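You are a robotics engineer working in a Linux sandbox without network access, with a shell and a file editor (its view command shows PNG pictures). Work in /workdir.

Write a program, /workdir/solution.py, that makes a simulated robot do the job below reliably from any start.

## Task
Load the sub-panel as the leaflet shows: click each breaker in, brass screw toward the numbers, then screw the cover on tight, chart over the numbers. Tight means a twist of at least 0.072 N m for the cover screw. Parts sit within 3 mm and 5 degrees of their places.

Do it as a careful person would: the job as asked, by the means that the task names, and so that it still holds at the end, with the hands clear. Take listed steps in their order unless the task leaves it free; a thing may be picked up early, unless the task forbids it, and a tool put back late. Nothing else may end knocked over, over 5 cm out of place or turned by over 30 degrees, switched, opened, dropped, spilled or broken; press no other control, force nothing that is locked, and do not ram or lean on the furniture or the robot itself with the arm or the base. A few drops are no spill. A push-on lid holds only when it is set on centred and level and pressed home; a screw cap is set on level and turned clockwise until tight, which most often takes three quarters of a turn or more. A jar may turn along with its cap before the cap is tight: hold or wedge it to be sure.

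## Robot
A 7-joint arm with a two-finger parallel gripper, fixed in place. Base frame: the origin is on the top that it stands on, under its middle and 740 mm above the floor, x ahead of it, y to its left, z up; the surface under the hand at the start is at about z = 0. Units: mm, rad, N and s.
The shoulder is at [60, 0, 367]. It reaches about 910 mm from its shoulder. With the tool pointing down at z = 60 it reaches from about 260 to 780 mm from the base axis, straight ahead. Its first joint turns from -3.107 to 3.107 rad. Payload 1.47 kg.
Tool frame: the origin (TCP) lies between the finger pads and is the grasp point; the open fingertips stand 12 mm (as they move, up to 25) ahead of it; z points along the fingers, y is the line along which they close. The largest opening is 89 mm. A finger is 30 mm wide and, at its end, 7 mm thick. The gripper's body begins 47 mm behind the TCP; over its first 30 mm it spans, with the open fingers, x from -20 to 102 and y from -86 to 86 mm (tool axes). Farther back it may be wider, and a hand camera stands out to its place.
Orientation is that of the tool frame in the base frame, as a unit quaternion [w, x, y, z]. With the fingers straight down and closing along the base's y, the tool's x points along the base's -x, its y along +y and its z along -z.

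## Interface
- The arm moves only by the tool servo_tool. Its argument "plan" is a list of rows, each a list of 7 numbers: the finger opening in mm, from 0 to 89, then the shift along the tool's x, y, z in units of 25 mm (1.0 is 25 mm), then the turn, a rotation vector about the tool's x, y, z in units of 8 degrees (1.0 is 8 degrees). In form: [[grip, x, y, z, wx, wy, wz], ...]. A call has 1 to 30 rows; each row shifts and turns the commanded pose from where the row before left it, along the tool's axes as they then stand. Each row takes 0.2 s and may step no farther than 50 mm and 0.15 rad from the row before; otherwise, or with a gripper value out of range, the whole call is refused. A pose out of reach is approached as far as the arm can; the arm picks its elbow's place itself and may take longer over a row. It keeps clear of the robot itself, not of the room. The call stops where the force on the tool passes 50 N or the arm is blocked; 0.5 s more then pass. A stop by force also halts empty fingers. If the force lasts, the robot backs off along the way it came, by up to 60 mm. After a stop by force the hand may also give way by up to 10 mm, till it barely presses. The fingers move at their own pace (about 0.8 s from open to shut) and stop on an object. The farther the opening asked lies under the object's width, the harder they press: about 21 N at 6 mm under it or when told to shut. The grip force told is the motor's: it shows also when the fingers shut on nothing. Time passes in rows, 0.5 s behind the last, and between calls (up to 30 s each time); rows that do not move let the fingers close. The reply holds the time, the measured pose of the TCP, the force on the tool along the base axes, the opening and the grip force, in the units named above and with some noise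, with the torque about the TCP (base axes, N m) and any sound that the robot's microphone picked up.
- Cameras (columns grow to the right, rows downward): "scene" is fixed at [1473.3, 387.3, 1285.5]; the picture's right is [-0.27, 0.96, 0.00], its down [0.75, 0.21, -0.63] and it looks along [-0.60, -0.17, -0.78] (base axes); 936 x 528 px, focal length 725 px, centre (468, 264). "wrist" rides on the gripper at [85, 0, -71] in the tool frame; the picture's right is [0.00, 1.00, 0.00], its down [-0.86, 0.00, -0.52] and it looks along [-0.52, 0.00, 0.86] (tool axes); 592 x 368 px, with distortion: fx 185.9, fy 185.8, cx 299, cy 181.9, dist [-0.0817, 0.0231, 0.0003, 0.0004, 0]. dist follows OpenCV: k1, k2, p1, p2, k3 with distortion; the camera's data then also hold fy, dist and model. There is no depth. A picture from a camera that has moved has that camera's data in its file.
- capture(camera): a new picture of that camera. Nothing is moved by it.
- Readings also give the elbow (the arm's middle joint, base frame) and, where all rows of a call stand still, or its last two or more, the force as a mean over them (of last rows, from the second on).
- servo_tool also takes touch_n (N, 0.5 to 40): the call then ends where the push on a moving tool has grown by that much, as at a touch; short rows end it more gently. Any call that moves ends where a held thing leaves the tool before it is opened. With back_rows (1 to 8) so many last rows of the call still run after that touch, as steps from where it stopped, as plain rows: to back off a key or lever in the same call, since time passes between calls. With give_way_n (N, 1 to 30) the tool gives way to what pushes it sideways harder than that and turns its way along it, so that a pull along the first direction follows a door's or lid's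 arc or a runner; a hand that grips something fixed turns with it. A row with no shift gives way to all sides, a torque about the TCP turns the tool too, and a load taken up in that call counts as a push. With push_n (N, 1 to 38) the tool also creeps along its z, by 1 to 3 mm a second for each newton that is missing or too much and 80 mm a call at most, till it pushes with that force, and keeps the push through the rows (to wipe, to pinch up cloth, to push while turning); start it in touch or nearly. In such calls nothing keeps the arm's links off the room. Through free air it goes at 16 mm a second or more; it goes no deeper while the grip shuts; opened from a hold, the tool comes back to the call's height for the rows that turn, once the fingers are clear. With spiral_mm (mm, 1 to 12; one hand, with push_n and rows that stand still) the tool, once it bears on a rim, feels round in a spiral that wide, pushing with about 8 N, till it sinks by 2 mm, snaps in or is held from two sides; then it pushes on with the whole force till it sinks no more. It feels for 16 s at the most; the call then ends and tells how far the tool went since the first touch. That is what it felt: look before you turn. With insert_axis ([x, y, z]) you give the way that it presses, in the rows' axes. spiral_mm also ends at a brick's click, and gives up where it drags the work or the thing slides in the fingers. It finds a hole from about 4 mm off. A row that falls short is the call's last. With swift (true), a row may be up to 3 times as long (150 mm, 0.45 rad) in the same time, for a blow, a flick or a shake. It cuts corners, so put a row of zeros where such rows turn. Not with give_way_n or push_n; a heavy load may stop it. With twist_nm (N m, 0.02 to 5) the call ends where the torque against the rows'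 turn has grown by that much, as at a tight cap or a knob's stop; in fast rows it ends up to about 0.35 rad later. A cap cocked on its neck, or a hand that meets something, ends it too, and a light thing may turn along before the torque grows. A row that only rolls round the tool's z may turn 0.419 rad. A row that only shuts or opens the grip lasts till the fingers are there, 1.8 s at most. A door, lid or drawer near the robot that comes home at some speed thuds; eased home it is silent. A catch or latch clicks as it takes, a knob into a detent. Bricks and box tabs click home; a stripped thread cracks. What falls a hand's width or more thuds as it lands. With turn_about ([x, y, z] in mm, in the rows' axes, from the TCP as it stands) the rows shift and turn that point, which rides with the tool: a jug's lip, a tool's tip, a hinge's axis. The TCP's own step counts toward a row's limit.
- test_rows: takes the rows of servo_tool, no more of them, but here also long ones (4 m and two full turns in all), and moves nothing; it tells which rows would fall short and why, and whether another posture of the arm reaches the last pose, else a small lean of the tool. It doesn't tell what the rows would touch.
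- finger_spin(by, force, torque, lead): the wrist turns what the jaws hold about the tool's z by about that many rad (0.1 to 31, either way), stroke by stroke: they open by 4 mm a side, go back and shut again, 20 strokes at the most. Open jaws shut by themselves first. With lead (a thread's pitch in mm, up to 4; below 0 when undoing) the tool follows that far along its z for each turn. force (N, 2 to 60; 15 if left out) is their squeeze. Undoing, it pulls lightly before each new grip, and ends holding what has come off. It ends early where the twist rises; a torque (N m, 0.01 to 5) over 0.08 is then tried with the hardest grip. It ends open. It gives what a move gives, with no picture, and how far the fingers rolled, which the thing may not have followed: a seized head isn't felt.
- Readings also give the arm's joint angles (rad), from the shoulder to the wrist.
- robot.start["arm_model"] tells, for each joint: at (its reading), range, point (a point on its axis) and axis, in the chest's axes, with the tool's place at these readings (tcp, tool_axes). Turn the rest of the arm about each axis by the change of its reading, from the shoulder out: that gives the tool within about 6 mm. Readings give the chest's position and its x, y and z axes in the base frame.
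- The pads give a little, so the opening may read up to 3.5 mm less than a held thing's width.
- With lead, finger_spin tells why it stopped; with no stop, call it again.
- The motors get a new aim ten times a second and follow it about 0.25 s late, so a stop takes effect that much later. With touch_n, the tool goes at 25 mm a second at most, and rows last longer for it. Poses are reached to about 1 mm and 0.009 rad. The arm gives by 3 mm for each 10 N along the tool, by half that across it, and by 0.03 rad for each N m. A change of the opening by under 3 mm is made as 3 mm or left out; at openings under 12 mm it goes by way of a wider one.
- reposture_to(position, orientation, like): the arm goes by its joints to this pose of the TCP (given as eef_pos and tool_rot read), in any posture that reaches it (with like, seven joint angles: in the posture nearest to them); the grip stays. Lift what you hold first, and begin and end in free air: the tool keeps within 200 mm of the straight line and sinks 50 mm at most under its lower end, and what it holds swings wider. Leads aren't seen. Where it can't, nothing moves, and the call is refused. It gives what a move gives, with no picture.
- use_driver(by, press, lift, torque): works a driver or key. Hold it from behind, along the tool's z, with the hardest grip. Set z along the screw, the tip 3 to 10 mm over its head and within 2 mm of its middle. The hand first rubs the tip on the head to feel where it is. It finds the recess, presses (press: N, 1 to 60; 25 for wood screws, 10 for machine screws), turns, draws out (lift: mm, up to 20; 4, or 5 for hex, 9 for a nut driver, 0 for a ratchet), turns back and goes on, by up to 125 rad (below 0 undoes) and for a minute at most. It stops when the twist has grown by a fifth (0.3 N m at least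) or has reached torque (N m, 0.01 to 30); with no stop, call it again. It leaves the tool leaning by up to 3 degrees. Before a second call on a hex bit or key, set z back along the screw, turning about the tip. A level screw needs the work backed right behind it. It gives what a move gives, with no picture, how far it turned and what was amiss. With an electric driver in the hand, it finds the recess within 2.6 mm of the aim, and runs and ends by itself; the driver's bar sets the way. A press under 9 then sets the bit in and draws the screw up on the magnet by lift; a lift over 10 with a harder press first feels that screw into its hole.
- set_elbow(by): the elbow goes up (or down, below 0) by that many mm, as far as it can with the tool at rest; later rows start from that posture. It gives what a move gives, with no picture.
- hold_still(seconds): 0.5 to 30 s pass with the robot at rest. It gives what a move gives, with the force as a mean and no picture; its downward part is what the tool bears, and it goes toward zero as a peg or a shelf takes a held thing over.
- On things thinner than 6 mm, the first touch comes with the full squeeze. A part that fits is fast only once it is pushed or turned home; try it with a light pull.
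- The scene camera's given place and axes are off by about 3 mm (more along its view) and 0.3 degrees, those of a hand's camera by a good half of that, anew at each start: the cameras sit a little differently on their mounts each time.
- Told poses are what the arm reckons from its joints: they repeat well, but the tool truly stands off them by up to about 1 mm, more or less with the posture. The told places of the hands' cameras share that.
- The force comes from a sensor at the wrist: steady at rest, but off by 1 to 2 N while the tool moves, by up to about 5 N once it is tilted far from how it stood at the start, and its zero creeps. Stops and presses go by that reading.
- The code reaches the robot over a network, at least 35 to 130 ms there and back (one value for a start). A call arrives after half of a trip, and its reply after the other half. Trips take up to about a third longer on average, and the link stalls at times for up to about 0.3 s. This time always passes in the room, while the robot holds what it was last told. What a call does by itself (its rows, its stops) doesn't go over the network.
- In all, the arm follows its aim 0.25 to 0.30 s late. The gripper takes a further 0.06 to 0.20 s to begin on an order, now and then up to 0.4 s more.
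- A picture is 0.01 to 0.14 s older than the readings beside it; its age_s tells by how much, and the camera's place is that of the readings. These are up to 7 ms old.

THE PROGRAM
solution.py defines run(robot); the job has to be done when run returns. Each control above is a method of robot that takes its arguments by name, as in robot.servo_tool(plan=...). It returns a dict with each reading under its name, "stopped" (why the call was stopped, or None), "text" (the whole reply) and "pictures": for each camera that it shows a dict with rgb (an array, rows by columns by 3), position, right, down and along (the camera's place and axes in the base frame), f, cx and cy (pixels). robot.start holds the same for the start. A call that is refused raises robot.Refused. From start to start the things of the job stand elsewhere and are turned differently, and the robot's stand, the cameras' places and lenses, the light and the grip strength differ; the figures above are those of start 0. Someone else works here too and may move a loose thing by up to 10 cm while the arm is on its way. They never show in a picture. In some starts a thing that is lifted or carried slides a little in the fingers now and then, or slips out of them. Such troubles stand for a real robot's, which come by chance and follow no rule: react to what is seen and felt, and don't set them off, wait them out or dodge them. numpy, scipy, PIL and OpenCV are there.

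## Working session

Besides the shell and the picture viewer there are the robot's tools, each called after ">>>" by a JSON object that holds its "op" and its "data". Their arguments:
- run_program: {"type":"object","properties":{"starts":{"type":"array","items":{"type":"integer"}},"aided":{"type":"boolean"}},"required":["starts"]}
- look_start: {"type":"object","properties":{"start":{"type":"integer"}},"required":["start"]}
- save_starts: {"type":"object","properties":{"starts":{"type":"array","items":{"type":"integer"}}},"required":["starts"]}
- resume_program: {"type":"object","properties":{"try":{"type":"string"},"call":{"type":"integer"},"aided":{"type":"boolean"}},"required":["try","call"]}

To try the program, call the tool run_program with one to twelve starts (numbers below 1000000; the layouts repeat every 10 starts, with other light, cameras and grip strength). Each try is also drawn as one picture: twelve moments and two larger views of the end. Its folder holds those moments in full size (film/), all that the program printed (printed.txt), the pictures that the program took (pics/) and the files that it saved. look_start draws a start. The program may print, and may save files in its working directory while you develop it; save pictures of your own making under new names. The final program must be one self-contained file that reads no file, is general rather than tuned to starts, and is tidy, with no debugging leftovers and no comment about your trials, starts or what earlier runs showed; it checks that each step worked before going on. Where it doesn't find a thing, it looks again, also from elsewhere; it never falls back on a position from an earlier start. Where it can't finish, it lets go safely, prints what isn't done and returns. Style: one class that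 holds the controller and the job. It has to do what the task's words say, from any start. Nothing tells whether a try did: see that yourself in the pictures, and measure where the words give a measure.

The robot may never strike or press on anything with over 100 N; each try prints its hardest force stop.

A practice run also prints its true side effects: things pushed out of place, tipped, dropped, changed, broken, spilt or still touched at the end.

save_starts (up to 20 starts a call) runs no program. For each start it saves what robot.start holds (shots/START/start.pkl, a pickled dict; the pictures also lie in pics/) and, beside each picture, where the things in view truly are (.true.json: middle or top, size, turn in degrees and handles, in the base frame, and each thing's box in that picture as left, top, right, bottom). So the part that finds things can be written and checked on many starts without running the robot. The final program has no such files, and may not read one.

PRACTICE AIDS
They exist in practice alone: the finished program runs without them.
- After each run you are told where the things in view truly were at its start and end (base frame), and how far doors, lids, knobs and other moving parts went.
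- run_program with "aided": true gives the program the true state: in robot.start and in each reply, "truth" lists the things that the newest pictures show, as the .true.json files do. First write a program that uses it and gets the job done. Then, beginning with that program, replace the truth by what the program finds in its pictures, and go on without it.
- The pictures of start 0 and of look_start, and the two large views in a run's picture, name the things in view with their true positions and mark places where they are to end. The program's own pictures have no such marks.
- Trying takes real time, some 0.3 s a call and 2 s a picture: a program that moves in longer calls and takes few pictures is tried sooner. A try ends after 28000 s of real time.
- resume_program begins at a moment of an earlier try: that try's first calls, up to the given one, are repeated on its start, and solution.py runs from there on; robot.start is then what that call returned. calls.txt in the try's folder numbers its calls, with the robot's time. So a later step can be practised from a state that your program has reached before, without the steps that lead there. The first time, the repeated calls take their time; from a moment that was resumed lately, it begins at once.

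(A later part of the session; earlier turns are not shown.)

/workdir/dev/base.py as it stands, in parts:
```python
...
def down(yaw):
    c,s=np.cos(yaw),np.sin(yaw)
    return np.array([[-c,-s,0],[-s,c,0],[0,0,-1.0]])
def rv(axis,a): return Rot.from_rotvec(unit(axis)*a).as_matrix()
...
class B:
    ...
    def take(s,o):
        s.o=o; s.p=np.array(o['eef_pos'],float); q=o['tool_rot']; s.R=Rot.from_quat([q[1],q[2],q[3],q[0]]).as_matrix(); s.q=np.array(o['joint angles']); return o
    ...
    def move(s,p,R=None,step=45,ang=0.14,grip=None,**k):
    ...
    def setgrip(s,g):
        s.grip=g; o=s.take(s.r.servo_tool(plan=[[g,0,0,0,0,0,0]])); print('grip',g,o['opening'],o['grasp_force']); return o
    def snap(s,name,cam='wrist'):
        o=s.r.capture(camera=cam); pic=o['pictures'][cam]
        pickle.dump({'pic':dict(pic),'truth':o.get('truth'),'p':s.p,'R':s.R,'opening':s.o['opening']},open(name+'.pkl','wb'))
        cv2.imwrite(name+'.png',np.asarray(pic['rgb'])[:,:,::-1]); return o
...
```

View /workdir/v/a.png

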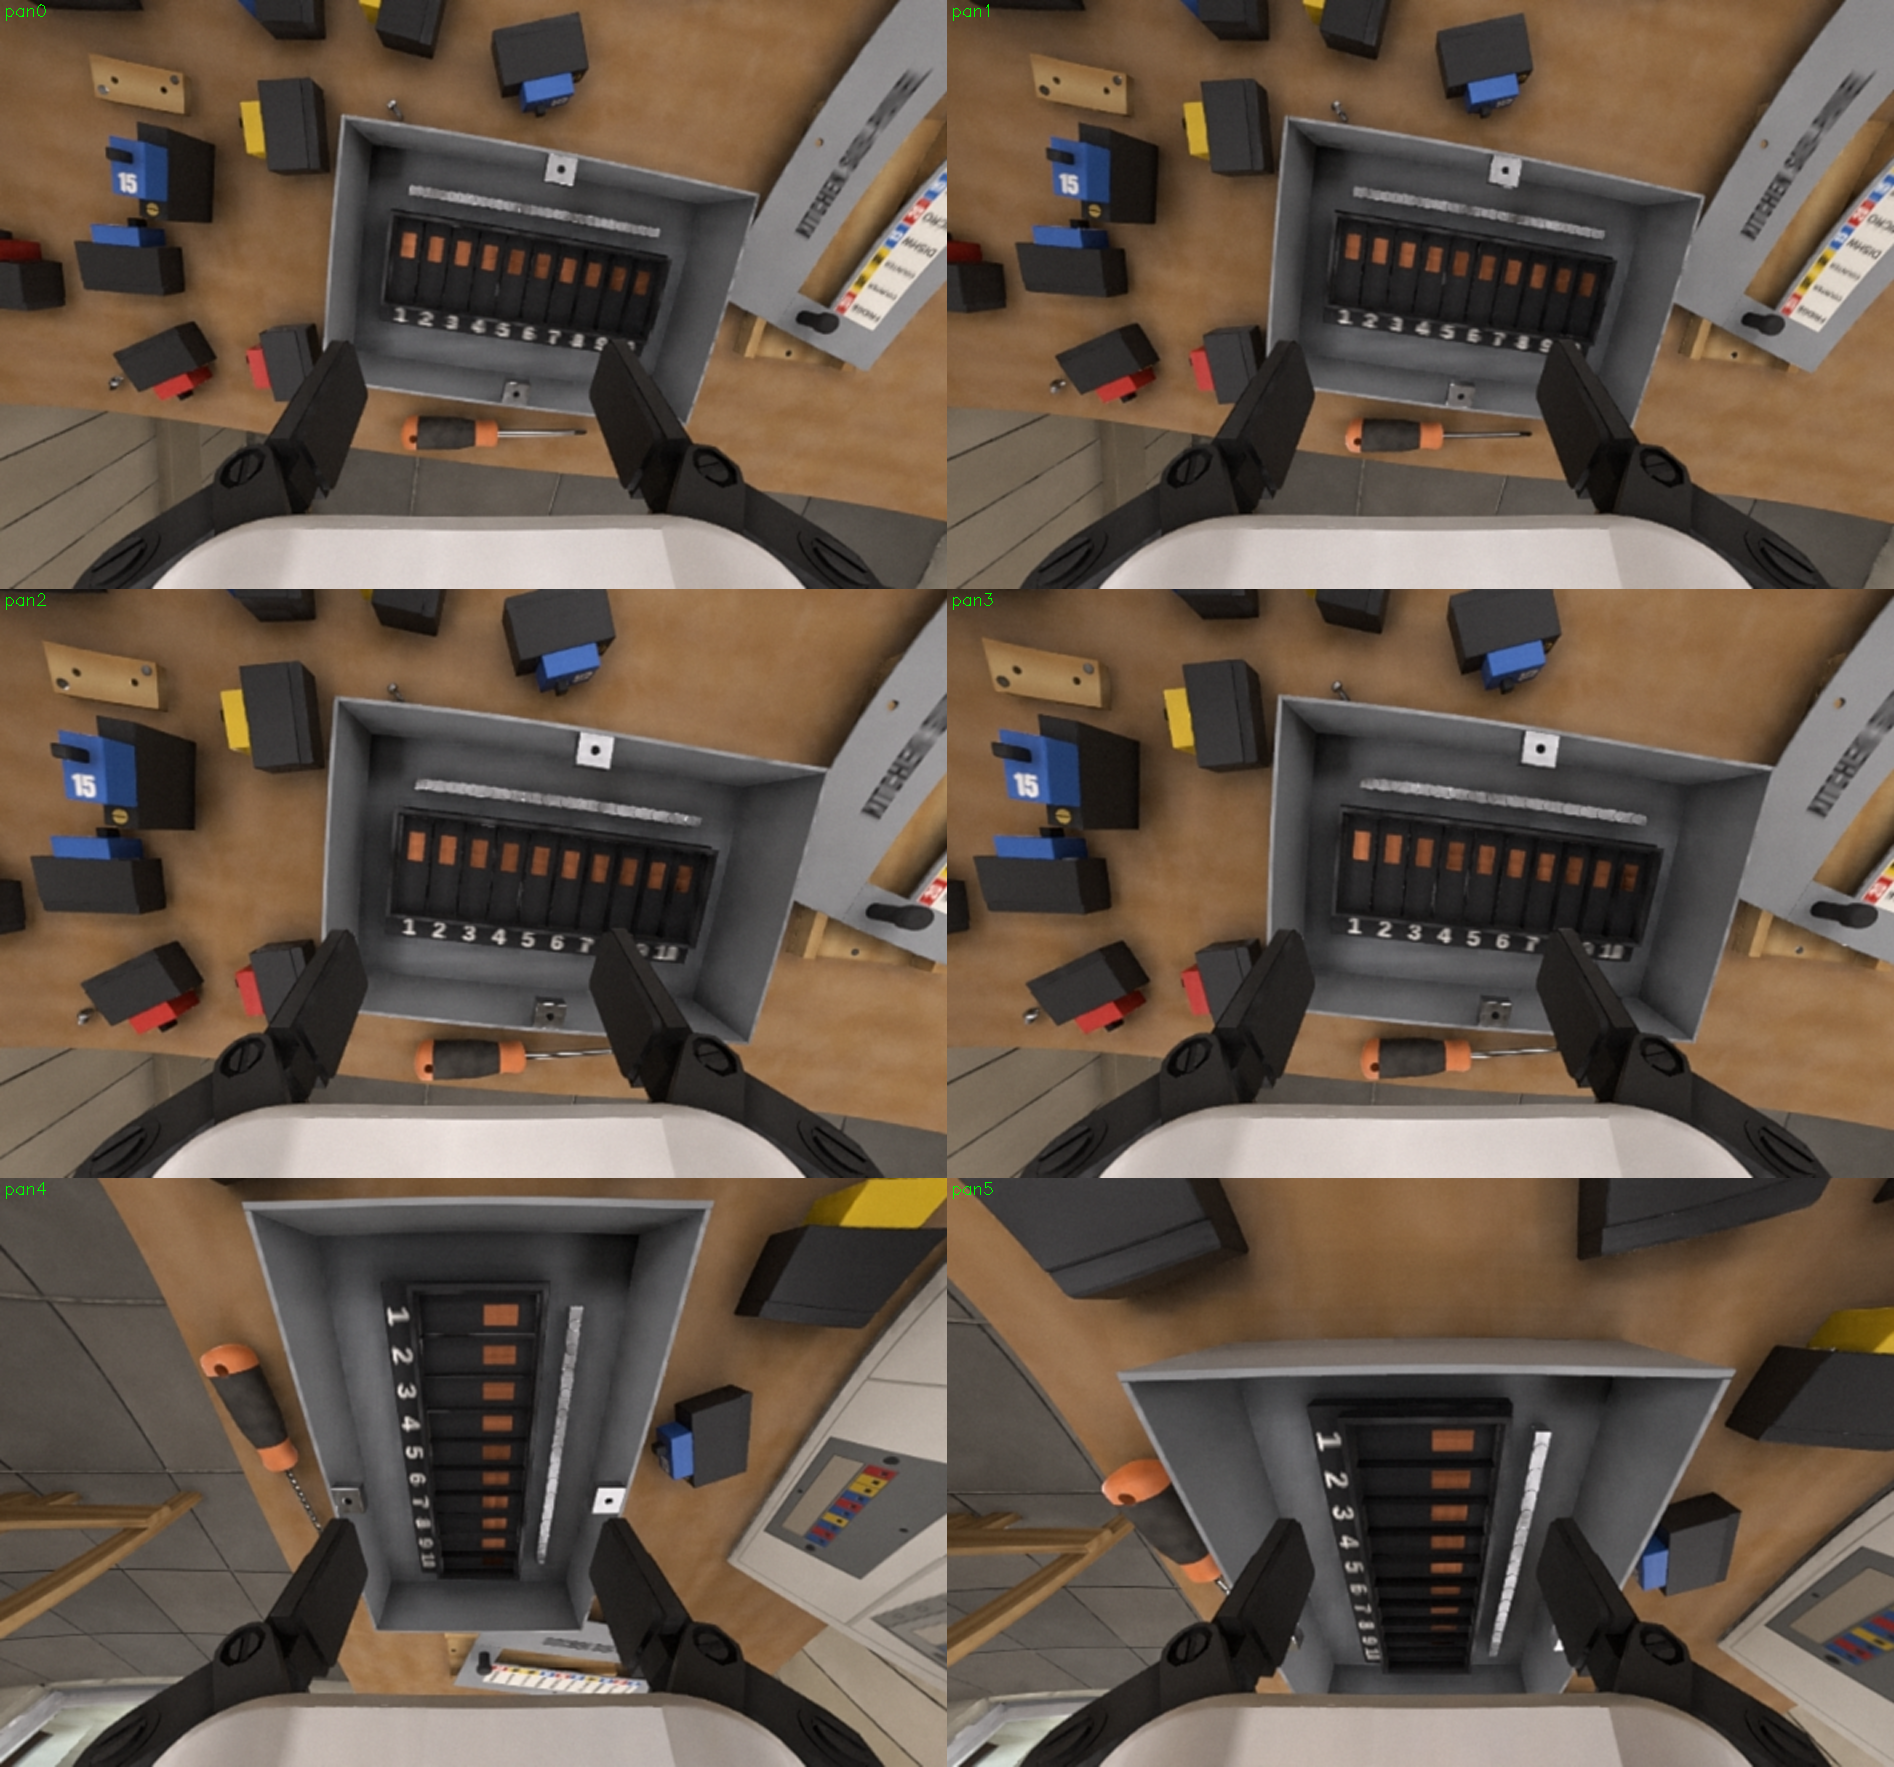

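View /workdir/v/b.png

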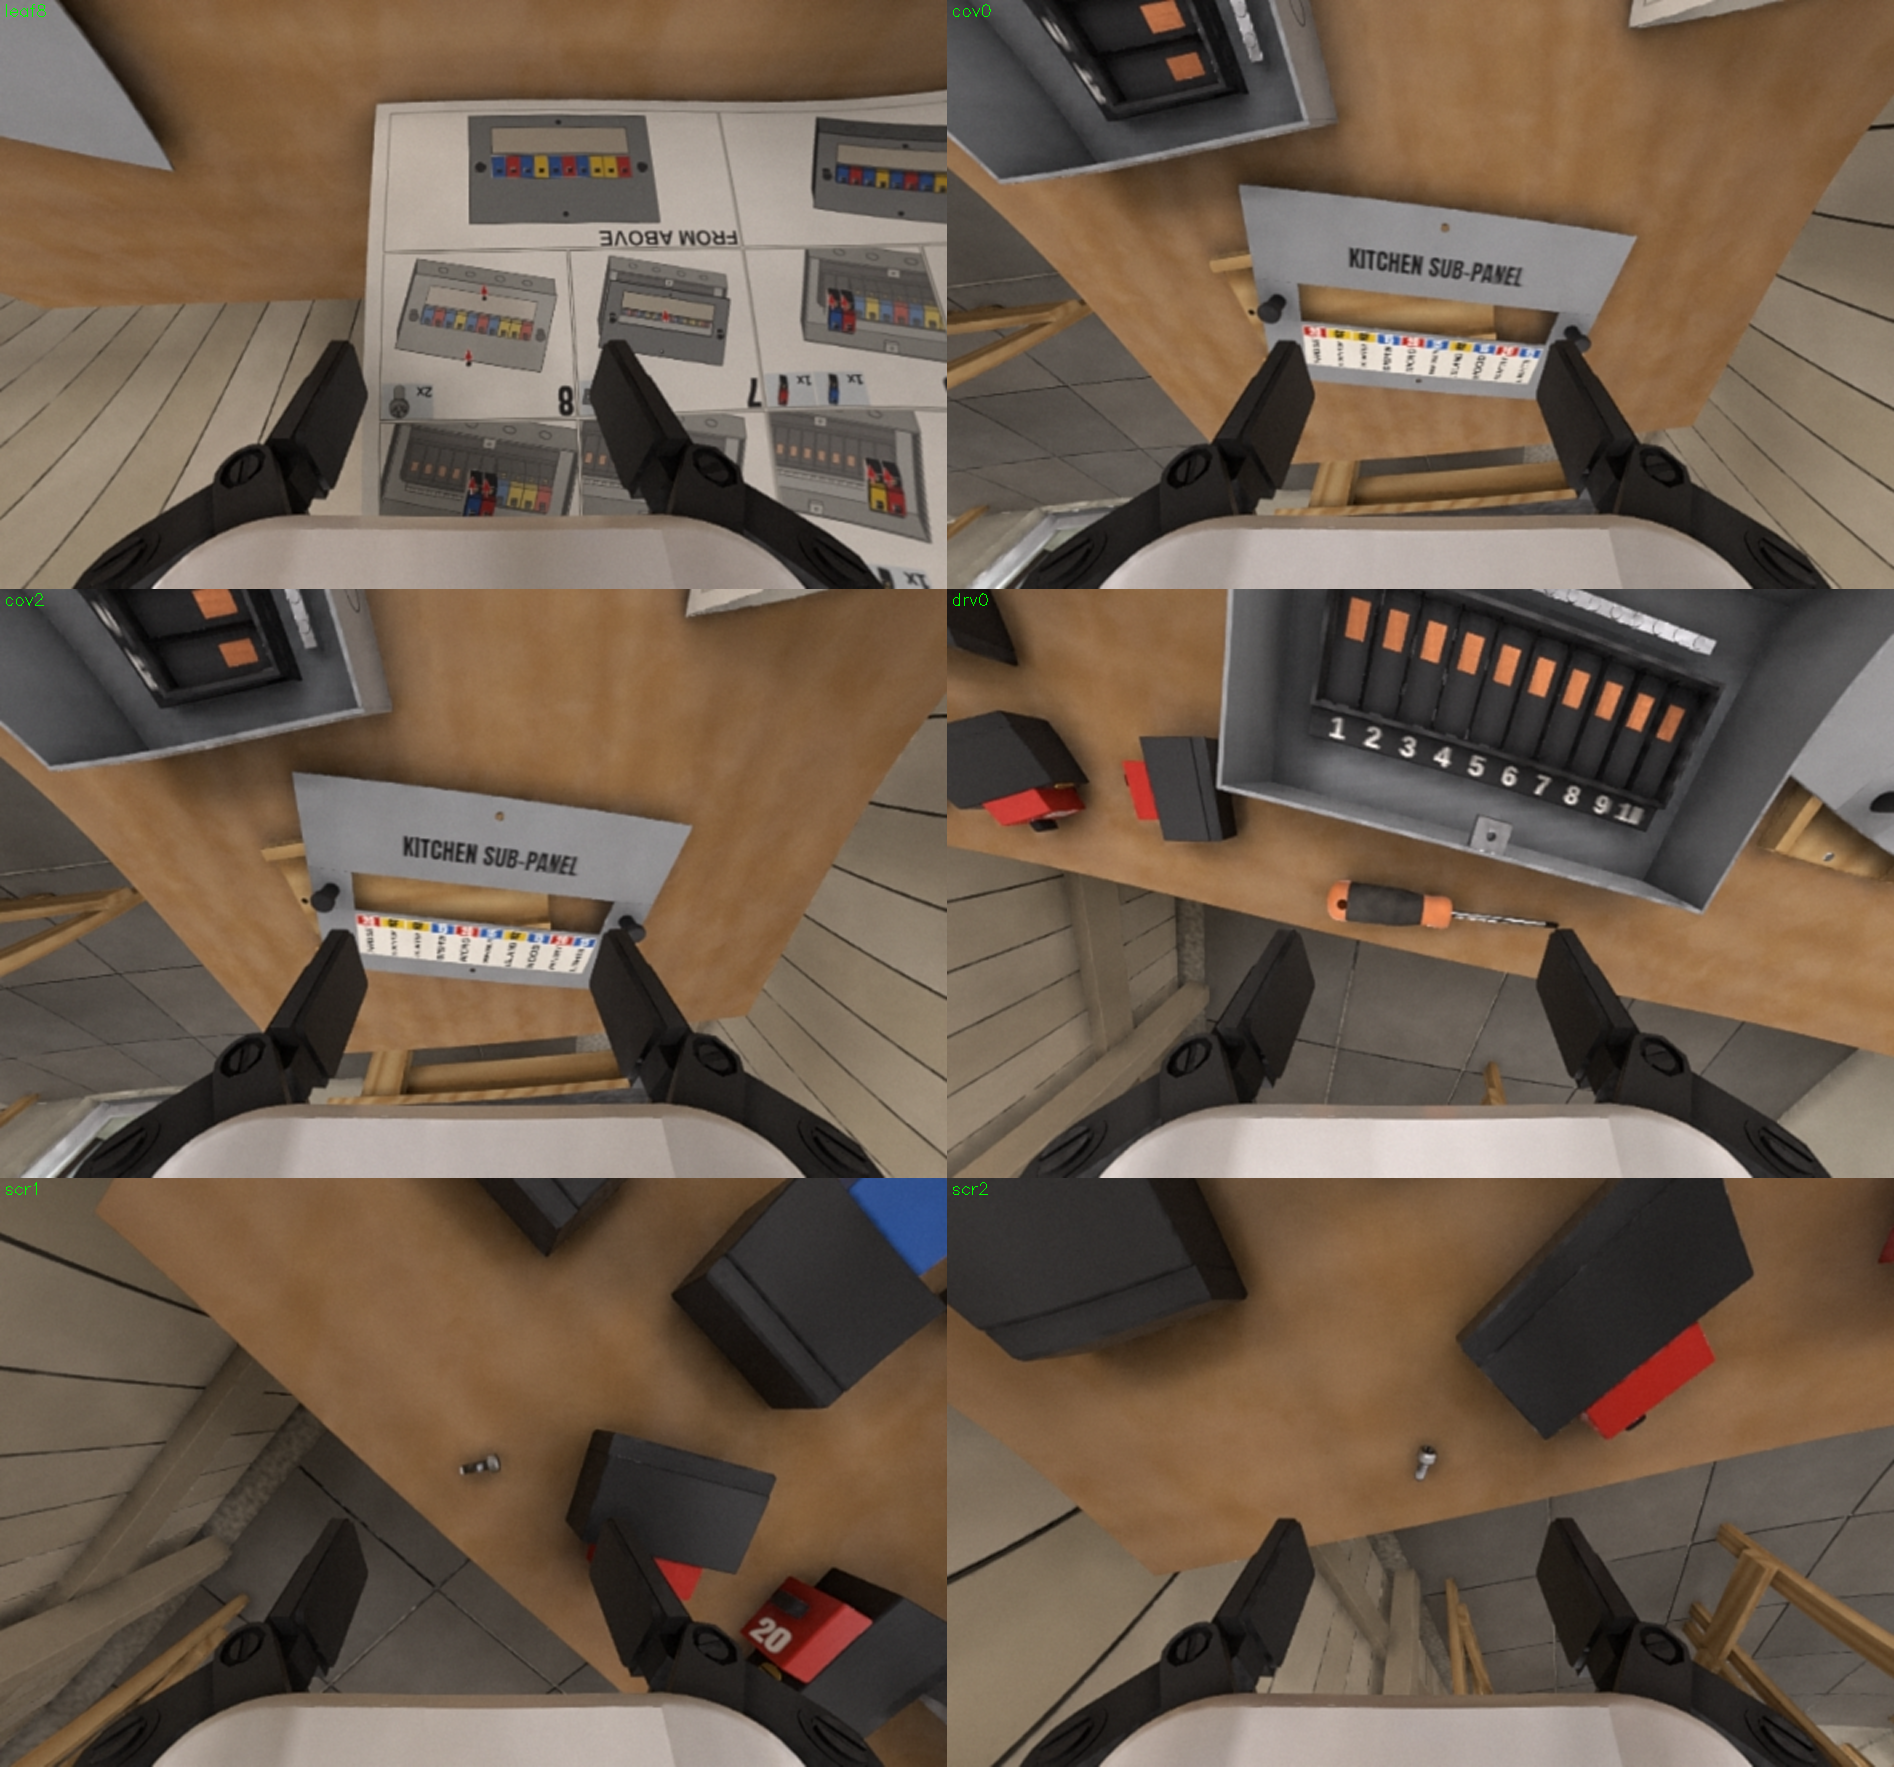

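View /workdir/v/c.png

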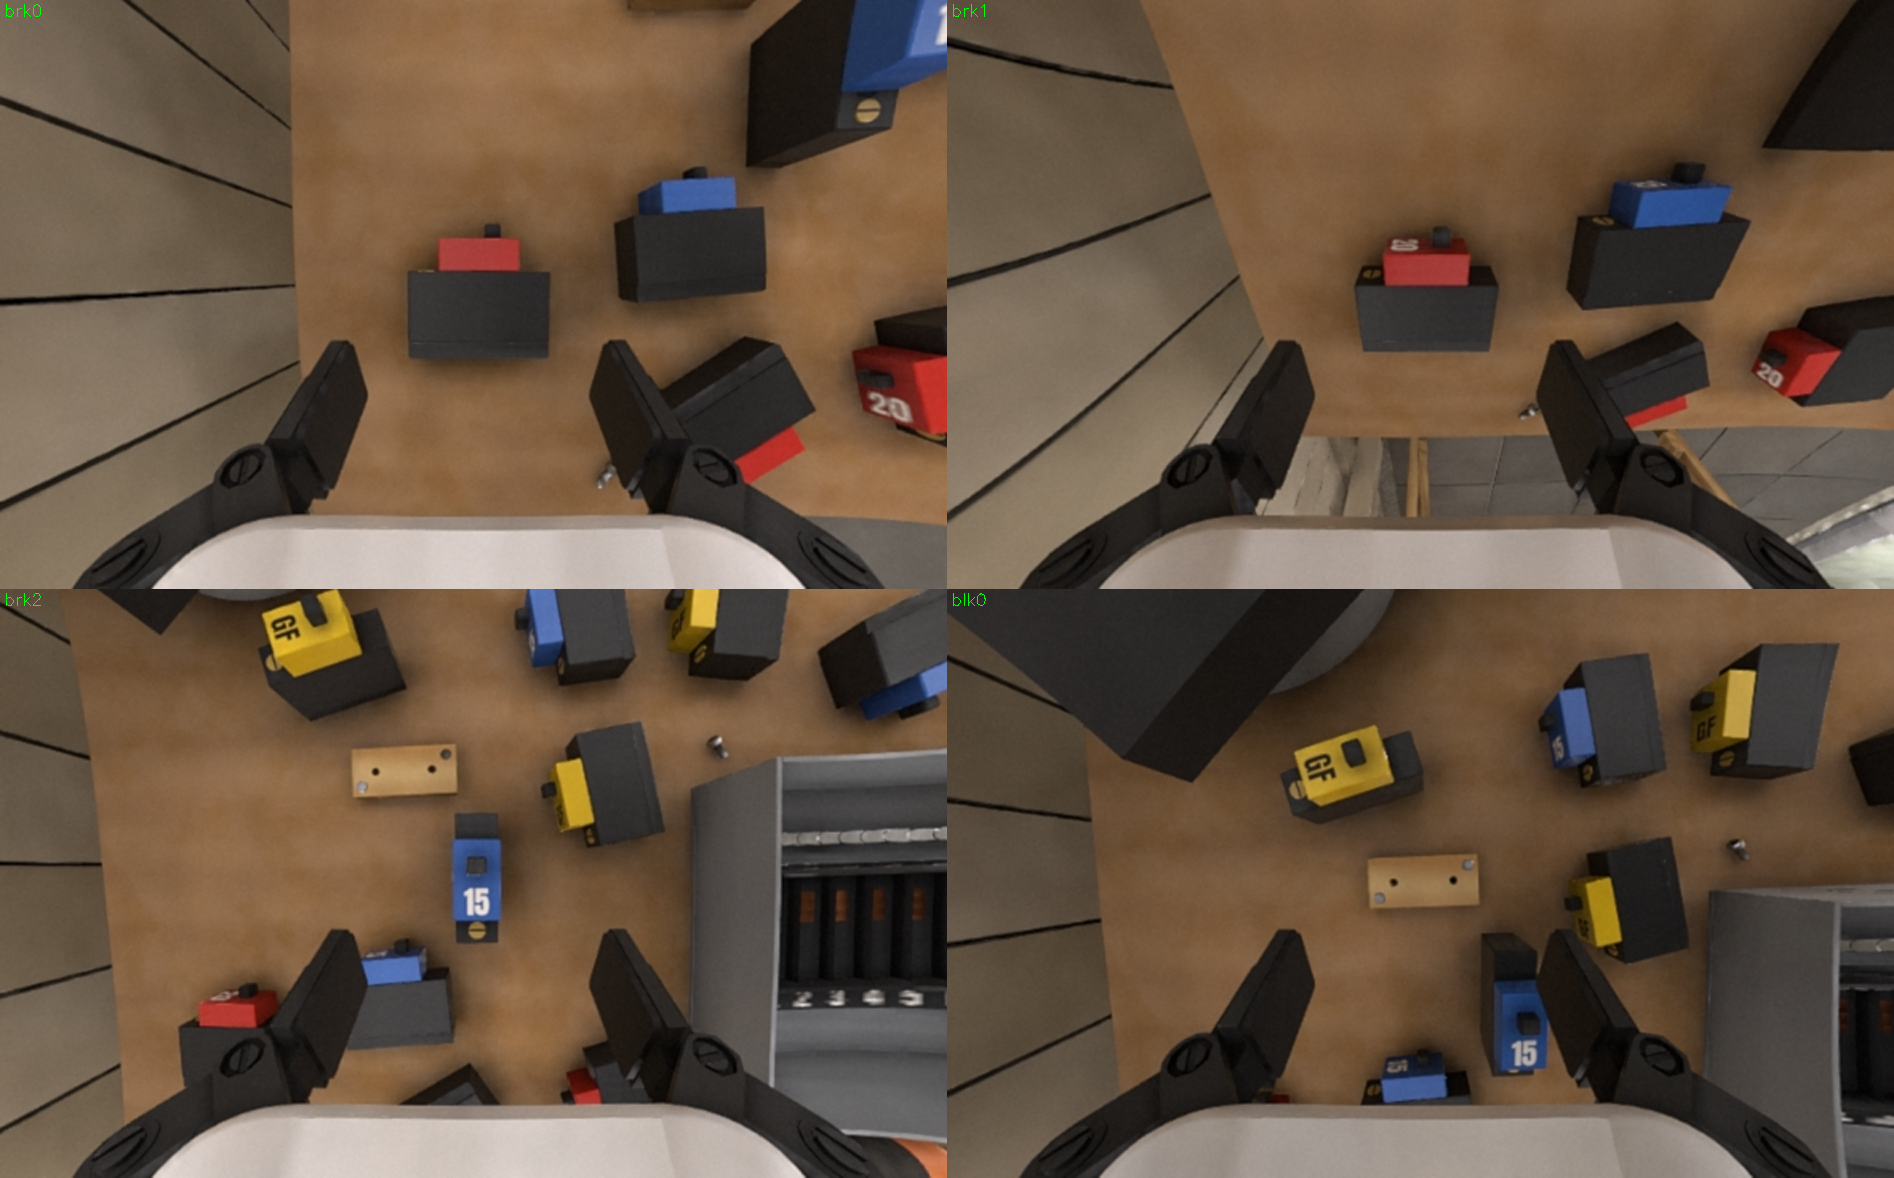

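```bash
cd /workdir; cat > dev/cam.py <<'EOF'
import numpy as np, cv2, pickle
class Cam:
    def __init__(s,pic):
        s.rgb=np.asarray(pic['rgb']); s.p=np.array(pic['position'],float)
        M=np.array([pic['right'],pic['down'],pic['along']],float); U,_,V=np.linalg.svd(M); s.M=U@V
        s.K=np.array([[pic['f'],0,pic['cx']],[0,pic.get('fy',pic['f']),pic['cy']],[0,0,1]]); s.d=np.array(pic.get('dist',[0]*5),float)
    def proj(s,P):
        Q=(np.asarray(P,float)-s.p)@s.M.T; x=Q[...,0]/Q[...,2]; y=Q[...,1]/Q[...,2]; r=x*x+y*y
        k1,k2,p1,p2,k3=s.d; g=1+r*(k1+r*(k2+r*k3))
        return np.stack([s.K[0,0]*(x*g+2*p1*x*y+p2*(r+2*x*x))+s.K[0,2],s.K[1,1]*(y*g+p1*(r+2*y*y)+2*p2*x*y)+s.K[1,2]],-1)
    def ray(s,uv):
        n=cv2.undistortPointsIter(np.array(uv,float).reshape(-1,1,2),s.K,s.d,None,None,(3,50,1e-9)).reshape(-1,2)
        v=np.c_[n,np.ones(len(n))]@s.M; return (v/np.linalg.norm(v,axis=1,keepdims=True)).squeeze()
    def ortho(s,o,ex,ey,xr,yr,res,grid=10):
        xs=np.arange(xr[0],xr[1],res); ys=np.arange(yr[1],yr[0],-res)
        P=np.asarray(o,float)+xs[None,:,None]*np.asarray(ex)+ys[:,None,None]*np.asarray(ey)
        uv=s.proj(P).astype(np.float32)
        im=cv2.remap(s.rgb[:,:,::-1].copy(),uv[...,0],uv[...,1],cv2.INTER_CUBIC)
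        im=(255*(im/255.)**0.6).astype(np.uint8)
        if grid:
            for x in range(int(np.ceil(xr[0]/grid))*grid,int(xr[1]),grid):
                for y in range(int(np.ceil(yr[0]/grid))*grid,int(yr[1]),grid):
                    cv2.circle(im,(int(round((x-xr[0])/res)),int(round((yr[1]-y)/res))),1,(0,255,0) if x%50 or y%50 else (255,0,255),-1)
        return im
def load(f): return Cam(pickle.load(open(f,'rb'))['pic'])
def tri(cs,uvs):
    A=np.zeros((3,3)); b=np.zeros(3)
    for c,uv in zip(cs,uvs):
        v=c.ray(uv); Q=np.eye(3)-np.outer(v,v); A+=Q; b+=Q@c.p
    P=np.linalg.solve(A,b); return P,[np.round(c.proj(P)-uv,2) for c,uv in zip(cs,uvs)]
def fr(yaw):
    a=np.radians(yaw); return np.array([np.cos(a),np.sin(a),0]),np.array([-np.sin(a),np.cos(a),0])
EOF
python3 - <<'EOF'
import sys; sys.path.insert(0,'dev')
from cam import *
d='runs/004_start0/'
ex,ey=fr(45)
ims=[]
for n,z in [('pan2',66),('pan4',66),('pan2',8),('pan4',8),('pan6',66),('pan6',8)]:
    ims.append(load(d+n+'.pkl').ortho([605,89,z],ex,ey,(-175,175),(-115,115),0.4))
cv2.imwrite('v/a.png',np.vstack([np.hstack(ims[i:i+2]) for i in (0,2,4)]))
EOF
```

```text
(no output)
```

View /workdir/v/a.png

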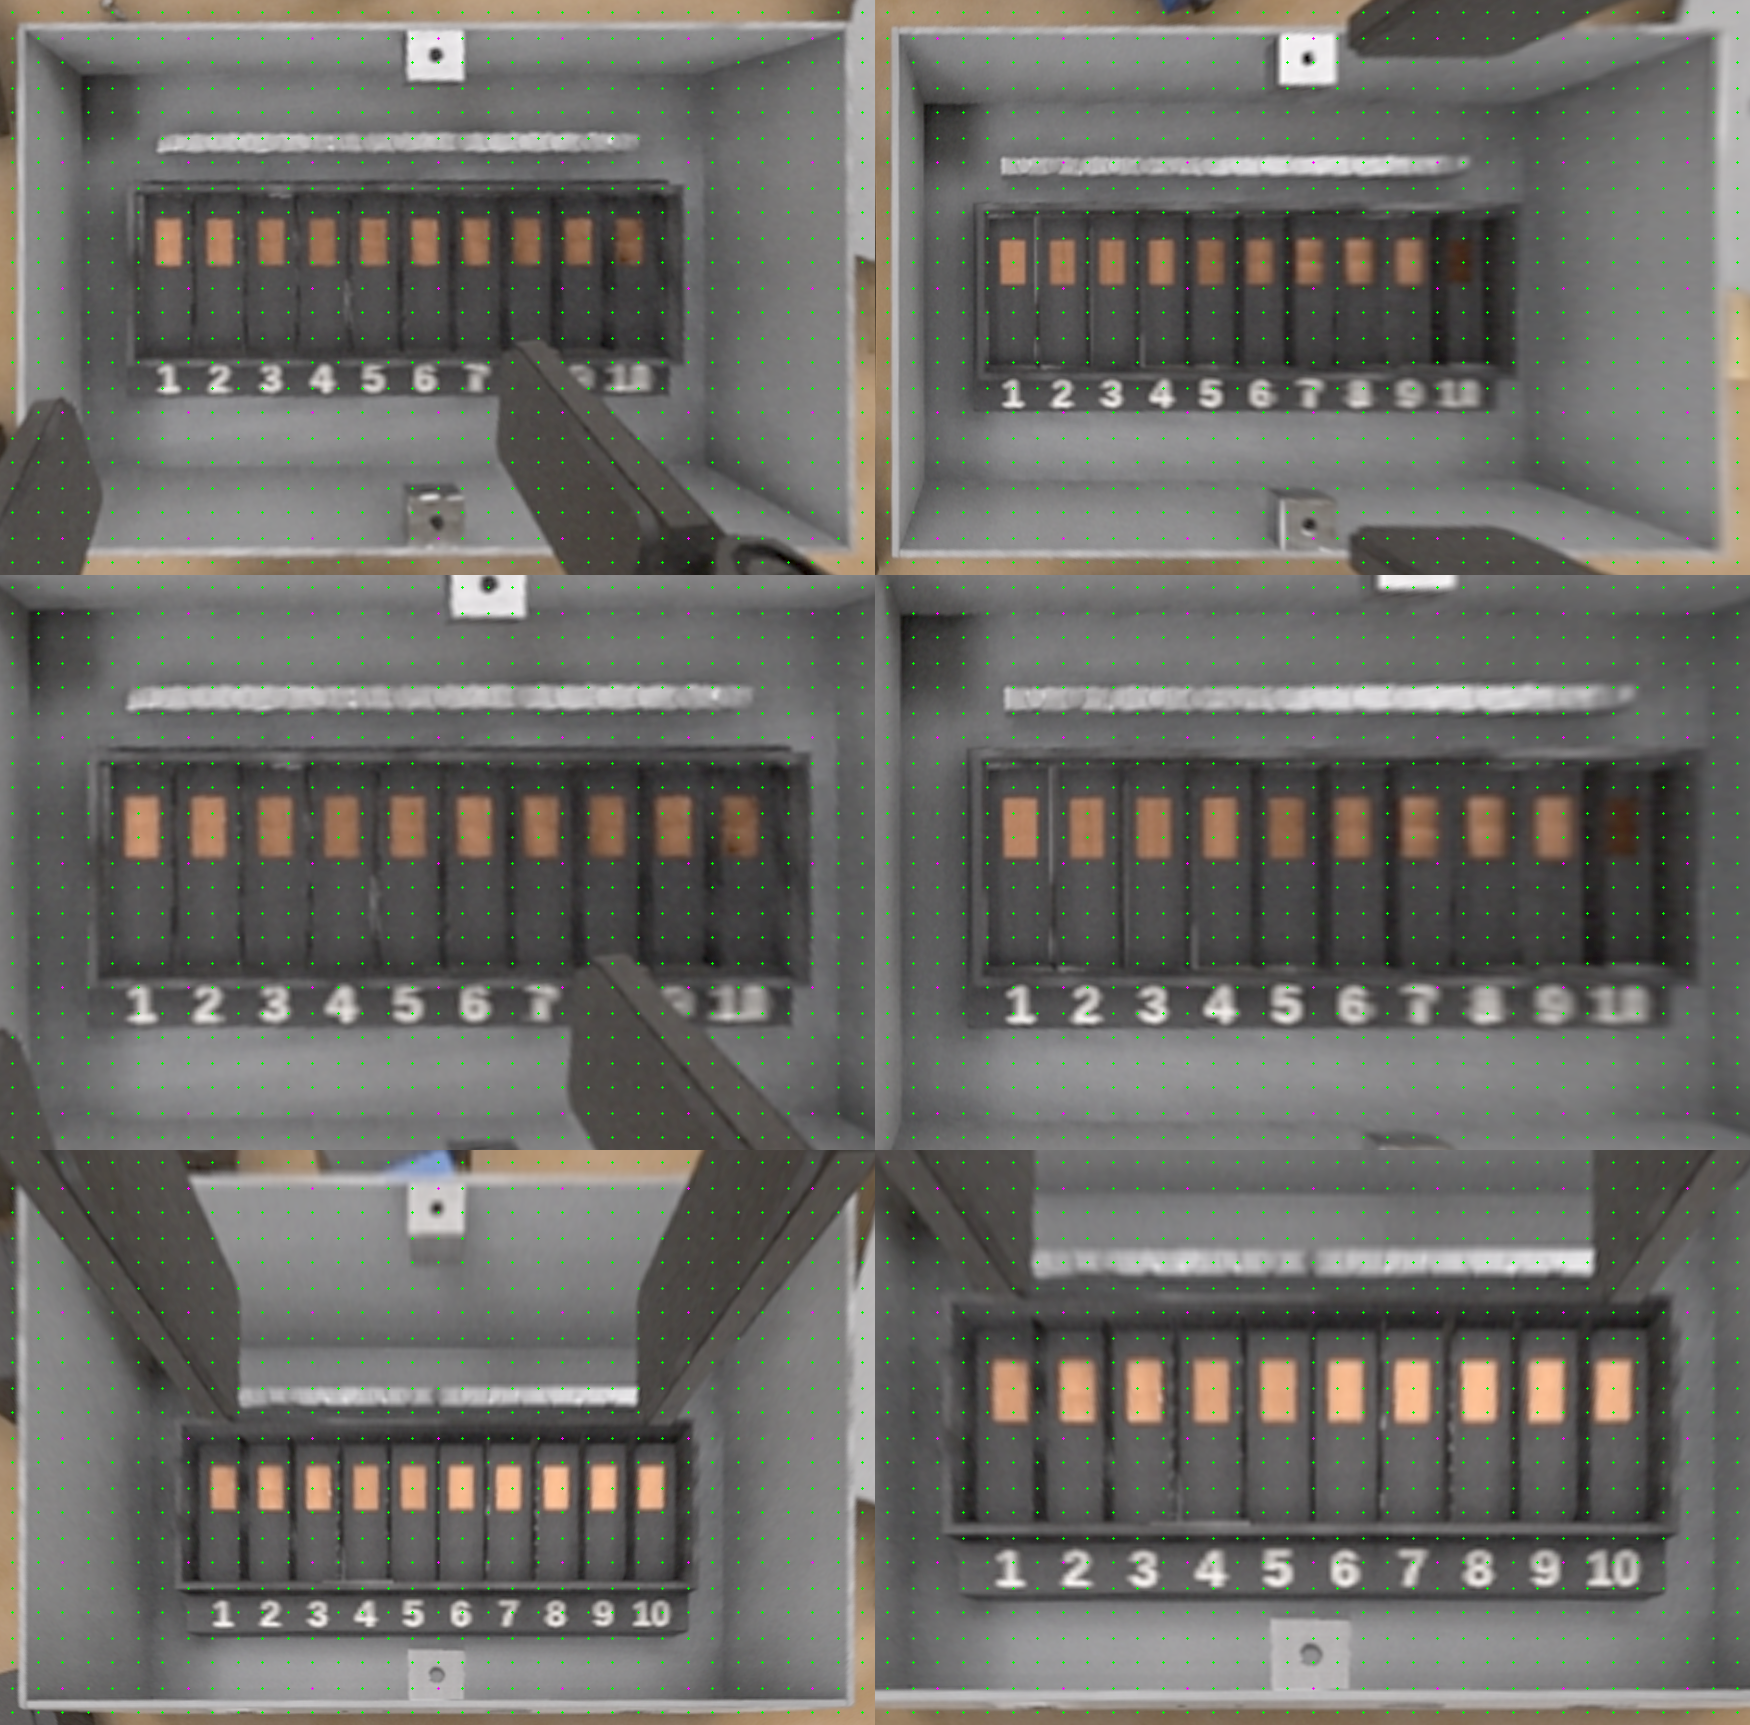

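```bash
cd /workdir; cat >> dev/base.py <<'EOF'

class Kin:
    def __init__(s,start):
        m=start['arm_model']; s.q0=np.array(m['at']); s.lim=np.array(m['range'])
        o=np.array(start['chest position'],float); A=np.array(start['chest axes'],float)
        s.pt=np.array(m['point'])@A+o; s.ax=np.array(m['axis'])@A; s.ax/=np.linalg.norm(s.ax,axis=1)[:,None]
        s.tp=np.array(m['tcp'])@A+o; U,_,V=np.linalg.svd((np.array(m['tool_axes'])@A).T); s.tR=U@V
        s.K=[np.array([[0,-a[2],a[1]],[a[2],0,-a[0]],[-a[1],a[0],0]]) for a in s.ax]; s.K2=[k@k for k in s.K]
    def fk(s,q):
        R=np.eye(3); t=np.zeros(3); P=np.zeros((7,3)); A=np.zeros((7,3))
        for i in range(7):
            P[i]=R@s.pt[i]+t; A[i]=R@s.ax[i]; d=q[i]-s.q0[i]
            R=R@(np.eye(3)+np.sin(d)*s.K[i]+(1-np.cos(d))*s.K2[i]); t=P[i]-R@s.pt[i]
        return R@s.tp+t,R@s.tR,P,A
    def ik(s,p,R,q,n=60):
        q=np.array(q,float)
        for it in range(n):
            tp,tR,P,A=s.fk(q); e=np.r_[(p-tp)/300,Rot.from_matrix(R@tR.T).as_rotvec()]
            J=np.r_[np.cross(A,tp-P).T/300,A.T]
            J=np.r_[J,[[0,0,0.05,0,0,0,0]]]; e2=np.r_[e,-0.05*q[2]]
            dq=np.linalg.solve(J.T@J+1e-4*np.eye(7),J.T@e2); dq*=min(1,0.5/(np.abs(dq).max()+1e-9))
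            q=q+dq; q[6]=(q[6]+np.pi)%(2*np.pi)-np.pi; q=np.clip(q,s.lim[:,0]+.03,s.lim[:,1]-.03)
            if np.abs(dq).max()<1e-3: break
        return q,np.linalg.norm(e)
    def nice(s,p,R):
        az=np.arctan2(p[1],p[0]-60); best=None
        for q7 in (-2,0,2):
            q,e=s.ik(np.asarray(p,float),R,[az,0.2,0,1.9,0,1.0,q7])
            if best is None or e<best[1]-1e-3: best=(q,e)
            if e<2e-3: break
        return best
def quat(R):
    q=Rot.from_matrix(R).as_quat(); return [float(q[3]),float(q[0]),float(q[1]),float(q[2])]
def goto(b,p,R):
    if not hasattr(b,'k'): b.k=Kin(b.r.start)
    q,e=b.k.nice(p,R); t=b.o['t']
    o=b.take(b.r.reposture_to(position=[float(x) for x in p],orientation=quat(R),like=[float(x) for x in q]))
    print('goto',np.round(p,1),'->',b.p,'ang',round(np.degrees(Rot.from_matrix(R.T@b.R).magnitude()),2),'e',round(e,4),'dq',np.round(b.q-q,2),'q',b.q,'dt',round(o['t']-t,1),o['stopped']); return o
EOF
cat dev/base.py > solution.py; cat >> solution.py <<'EOF'
def run(robot):
    b=B(robot); r=np.radians
    o=goto(b,[450,-100,300],down(r(90))); print(o['text'])
    print(b.k.fk(b.q)[0]-b.p)
    for i in range(3):
        b.take(robot.servo_tool(plan=[[89,0,0,0,0,0,0]])); print('zero',b.p,b.o['tool_rot'],b.o['t'])
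    for i in range(4):
        b.move([450,-100,300],down(r(90)))
    for d in (0.2,0.2,0.2,0.5,0.5,-0.2,-0.2,-0.5,-1,1):
        p=b.p.copy(); b.take(robot.servo_tool(plan=[[89,d/25,0,0,0,0,0]])); print('step',d,b.R.T@(b.p-p))
    for i in range(3):
        b.take(robot.hold_still(seconds=0.5)); print('still',b.p,b.o['tool_rot'],b.o['ft_force'],b.o['torque'])
    sc=robot.start['pictures']['scene']
    # outline seen by scene camera
    c=np.array(sc['position'])+np.array(sc['along'])*900
    p=np.array([700,150,500.])
    for nm,R in (('g0',down(r(105))),('g1',down(r(195))),('g2',down(r(105))@rv([1,0,0],r(50))),('g3',down(r(195))@rv([0,1,0],r(50)))):
        try:
            goto(b,[650,150,330],R); b.snap(nm,'scene')
            if nm in('g3','g1'):
                for g in (45,0):
                    b.setgrip(g); b.snap(nm+'_%d'%g,'scene')
                b.setgrip(89)
        except robot.Refused as e: print('refused',e)
    goto(b,[560,330,200],down(r(-45)))
    for g in (89,75,60,45,30,20,9,0):
        b.setgrip(g); b.move([560,330,40],down(r(-45)))
        b.move([560,330,5],step=2,touch_n=3); print('TOUCH',g,b.o['opening'],b.p,b.o['ft_force']); print(b.o['text'][:200])
        b.move([560,330,40]); b.snap('f%d'%g)
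EOF
```

```text
(no output)
```

>>> {"op": "run_program", "data": {"starts": [0]}}

```text
start 0: the program ran to its end; ended at 92 s after 80 calls; force stops 0; side effects: none; picture: runs/005_start0/film.png
truly, at the start (base frame, mm): grey sub-panel middle [605.0, 89.0, 33.0], turned 45.0 degrees; sub-panel cover middle [741.0, 437.0, 29.0], turned 119.0 degrees; twenty amp breaker middle [294.0, -316.0, 12.0], turned -46.0 degrees; ground fault breaker middle [362.0, -12.0, 12.0], turned 56.0 degrees; ground fault breaker middle [339.0, 141.0, 12.0], turned 40.0 degrees; fifteen amp breaker middle [460.0, 206.0, 12.0], turned 157.0 degrees; twenty amp breaker middle [530.0, -163.0, 12.0], turned 58.0 degrees; fifteen amp breaker middle [357.0, -209.0, 12.0], turned -41.0 degrees; ground fault breaker middle [185.0, -74.0, 37.0], turned -30.0 degrees; fifteen amp breaker middle [268.0, 62.0, 12.0], turned 53.0 degrees; twenty amp breaker middle [463.0, -264.0, 12.0], turned 166.0 degrees; fifteen amp breaker middle [343.0, -111.0, 37.0], turned 43.0 degrees; cover screw middle [436.0, -345.0, 4.0], turned -75.0 degrees; cover screw middle [408.0, 82.0, 4.0], turned 0.0 degrees
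truly, at the end (base frame, mm): grey sub-panel middle [605.0, 89.0, 33.0], turned 45.0 degrees; sub-panel cover middle [741.0, 437.0, 29.0], turned 119.0 degrees; twenty amp breaker middle [294.0, -316.0, 12.0], turned -46.0 degrees; ground fault breaker middle [362.0, -12.0, 12.0], turned 56.0 degrees; ground fault breaker middle [339.0, 141.0, 12.0], turned 40.0 degrees; fifteen amp breaker middle [460.0, 206.0, 12.0], turned 157.0 degrees; twenty amp breaker middle [530.0, -163.0, 12.0], turned 58.0 degrees; fifteen amp breaker middle [357.0, -209.0, 12.0], turned -41.0 degrees; ground fault breaker middle [185.0, -74.0, 37.0], turned -30.0 degrees; fifteen amp breaker middle [268.0, 62.0, 12.0], turned 53.0 degrees; twenty amp breaker middle [463.0, -264.0, 12.0], turned 166.0 degrees; fifteen amp breaker middle [343.0, -111.0, 37.0], turned 43.0 degrees; cover screw middle [408.0, 82.0, 4.0], turned 0.0 degrees; leaflet middle [277.0, 314.0, 133.0], turned 43.0 degrees; cross screwdriver middle [727.0, -30.0, 15.0], turned 51.0 degrees
2] ang err 0.11 F [-0.1, 0.3, 0.1] q [ 0.527  0.869  0.063  1.641 -0.084  0.635 -1.724]
grip 20 19.8 0.1
move [560 330  40] -> [559.7 330.6  39.7] ang err 0.08 F [-0.3, 0.1, 0.0] q [ 0.529  0.869  0.063  1.637 -0.084  0.637 -1.723]
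STOP stopped in row 10: the force on the tool changed by as much as was asked; the commanded pose now lies on the row's line, as far along as the tool got
move [560 330   5] -> [560.1 331.   25.3] ang err 0.0 F [-0.4, -0.1, 0.7] q [ 0.527  0.906  0.065  1.621 -0.087  0.618 -1.719]
TOUCH 20 19.8 [560.1 331.   25.3] [-0.4, -0.1, 0.7]
t: 80.3
eef_pos: [560.1, 331.0, 25.3]
tool_rot: [0.0, 0.382, 0.924, 0.0]
ft_force: [-0.4, -0.1, 0.7]
torque: [0.01, 0.0, 0.0]
opening: 19.8
grasp_force: 0.1
joint angles: [0.527, 0.906, 0.065, 1.621, 
move [560 330  40] -> [560.1 329.2  40.4] ang err 0.11 F [0.0, -0.2, 0.1] q [ 0.522  0.867  0.068  1.641 -0.089  0.635 -1.721]
grip 9 8.0 0.1
move [560 330  40] -> [559.8 330.4  39.1] ang err 0.14 F [-0.2, -0.3, 0.1] q [ 0.525  0.871  0.068  1.639 -0.089  0.635 -1.719]
STOP stopped in row 9: the force on the tool changed by as much as was asked; the commanded pose now lies on the row's line, as far along as the tool got
move [560 330   5] -> [559.8 330.2  25. ] ang err 0.11 F [-0.1, -0.2, 0.8] q [ 0.524  0.904  0.068  1.627 -0.093  0.614 -1.716]
TOUCH 9 8.0 [559.8 330.2  25. ] [-0.1, -0.2, 0.8]
t: 85.7
eef_pos: [559.8, 330.2, 25.0]
tool_rot: [0.0, 0.382, 0.924, 0.0]
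ft_force: [-0.1, -0.2, 0.8]
torque: [0.04, -0.03, 0.0]
opening: 8.0
grasp_force: 0.0
joint angles: [0.524, 0.904, 0.068, 1.627,
move [560 330  40] -> [559.8 329.7  39.4] ang err 0.0 F [-0.4, 0.2, 0.3] q [ 0.52   0.869  0.072  1.639 -0.094  0.635 -1.716]
grip 0 0.0 17.1
move [560 330  40] -> [560.2 329.9  39.7] ang err 0.08 F [-0.2, -0.2, 0.2] q [ 0.52   0.869  0.072  1.639 -0.094  0.637 -1.716]
STOP stopped in row 10: the force on the tool changed by as much as was asked; the commanded pose now lies on the row's line, as far along as the tool got
move [560 330   5] -> [559.4 330.1  24.1] ang err 0.0 F [-0.3, -0.4, 0.7] q [ 0.52   0.906  0.072  1.627 -0.098  0.613 -1.712]
TOUCH 0 0.0 [559.4 330.1  24.1] [-0.3, -0.4, 0.7]
t: 90.9
eef_pos: [559.4, 330.1, 24.1]
tool_rot: [0.0, 0.382, 0.924, 0.0]
ft_force: [-0.3, -0.4, 0.7]
torque: [0.07, -0.04, 0.0]
opening: 0.0
grasp_force: 17.2
joint angles: [0.52, 0.906, 0.072, 1.627,
move [560 330  40] -> [560.3 330.6  40.2] ang err 0.11 F [0.0, -0.2, 0.4] q [ 0.517  0.869  0.077  1.637 -0.099  0.637 -1.712]
```

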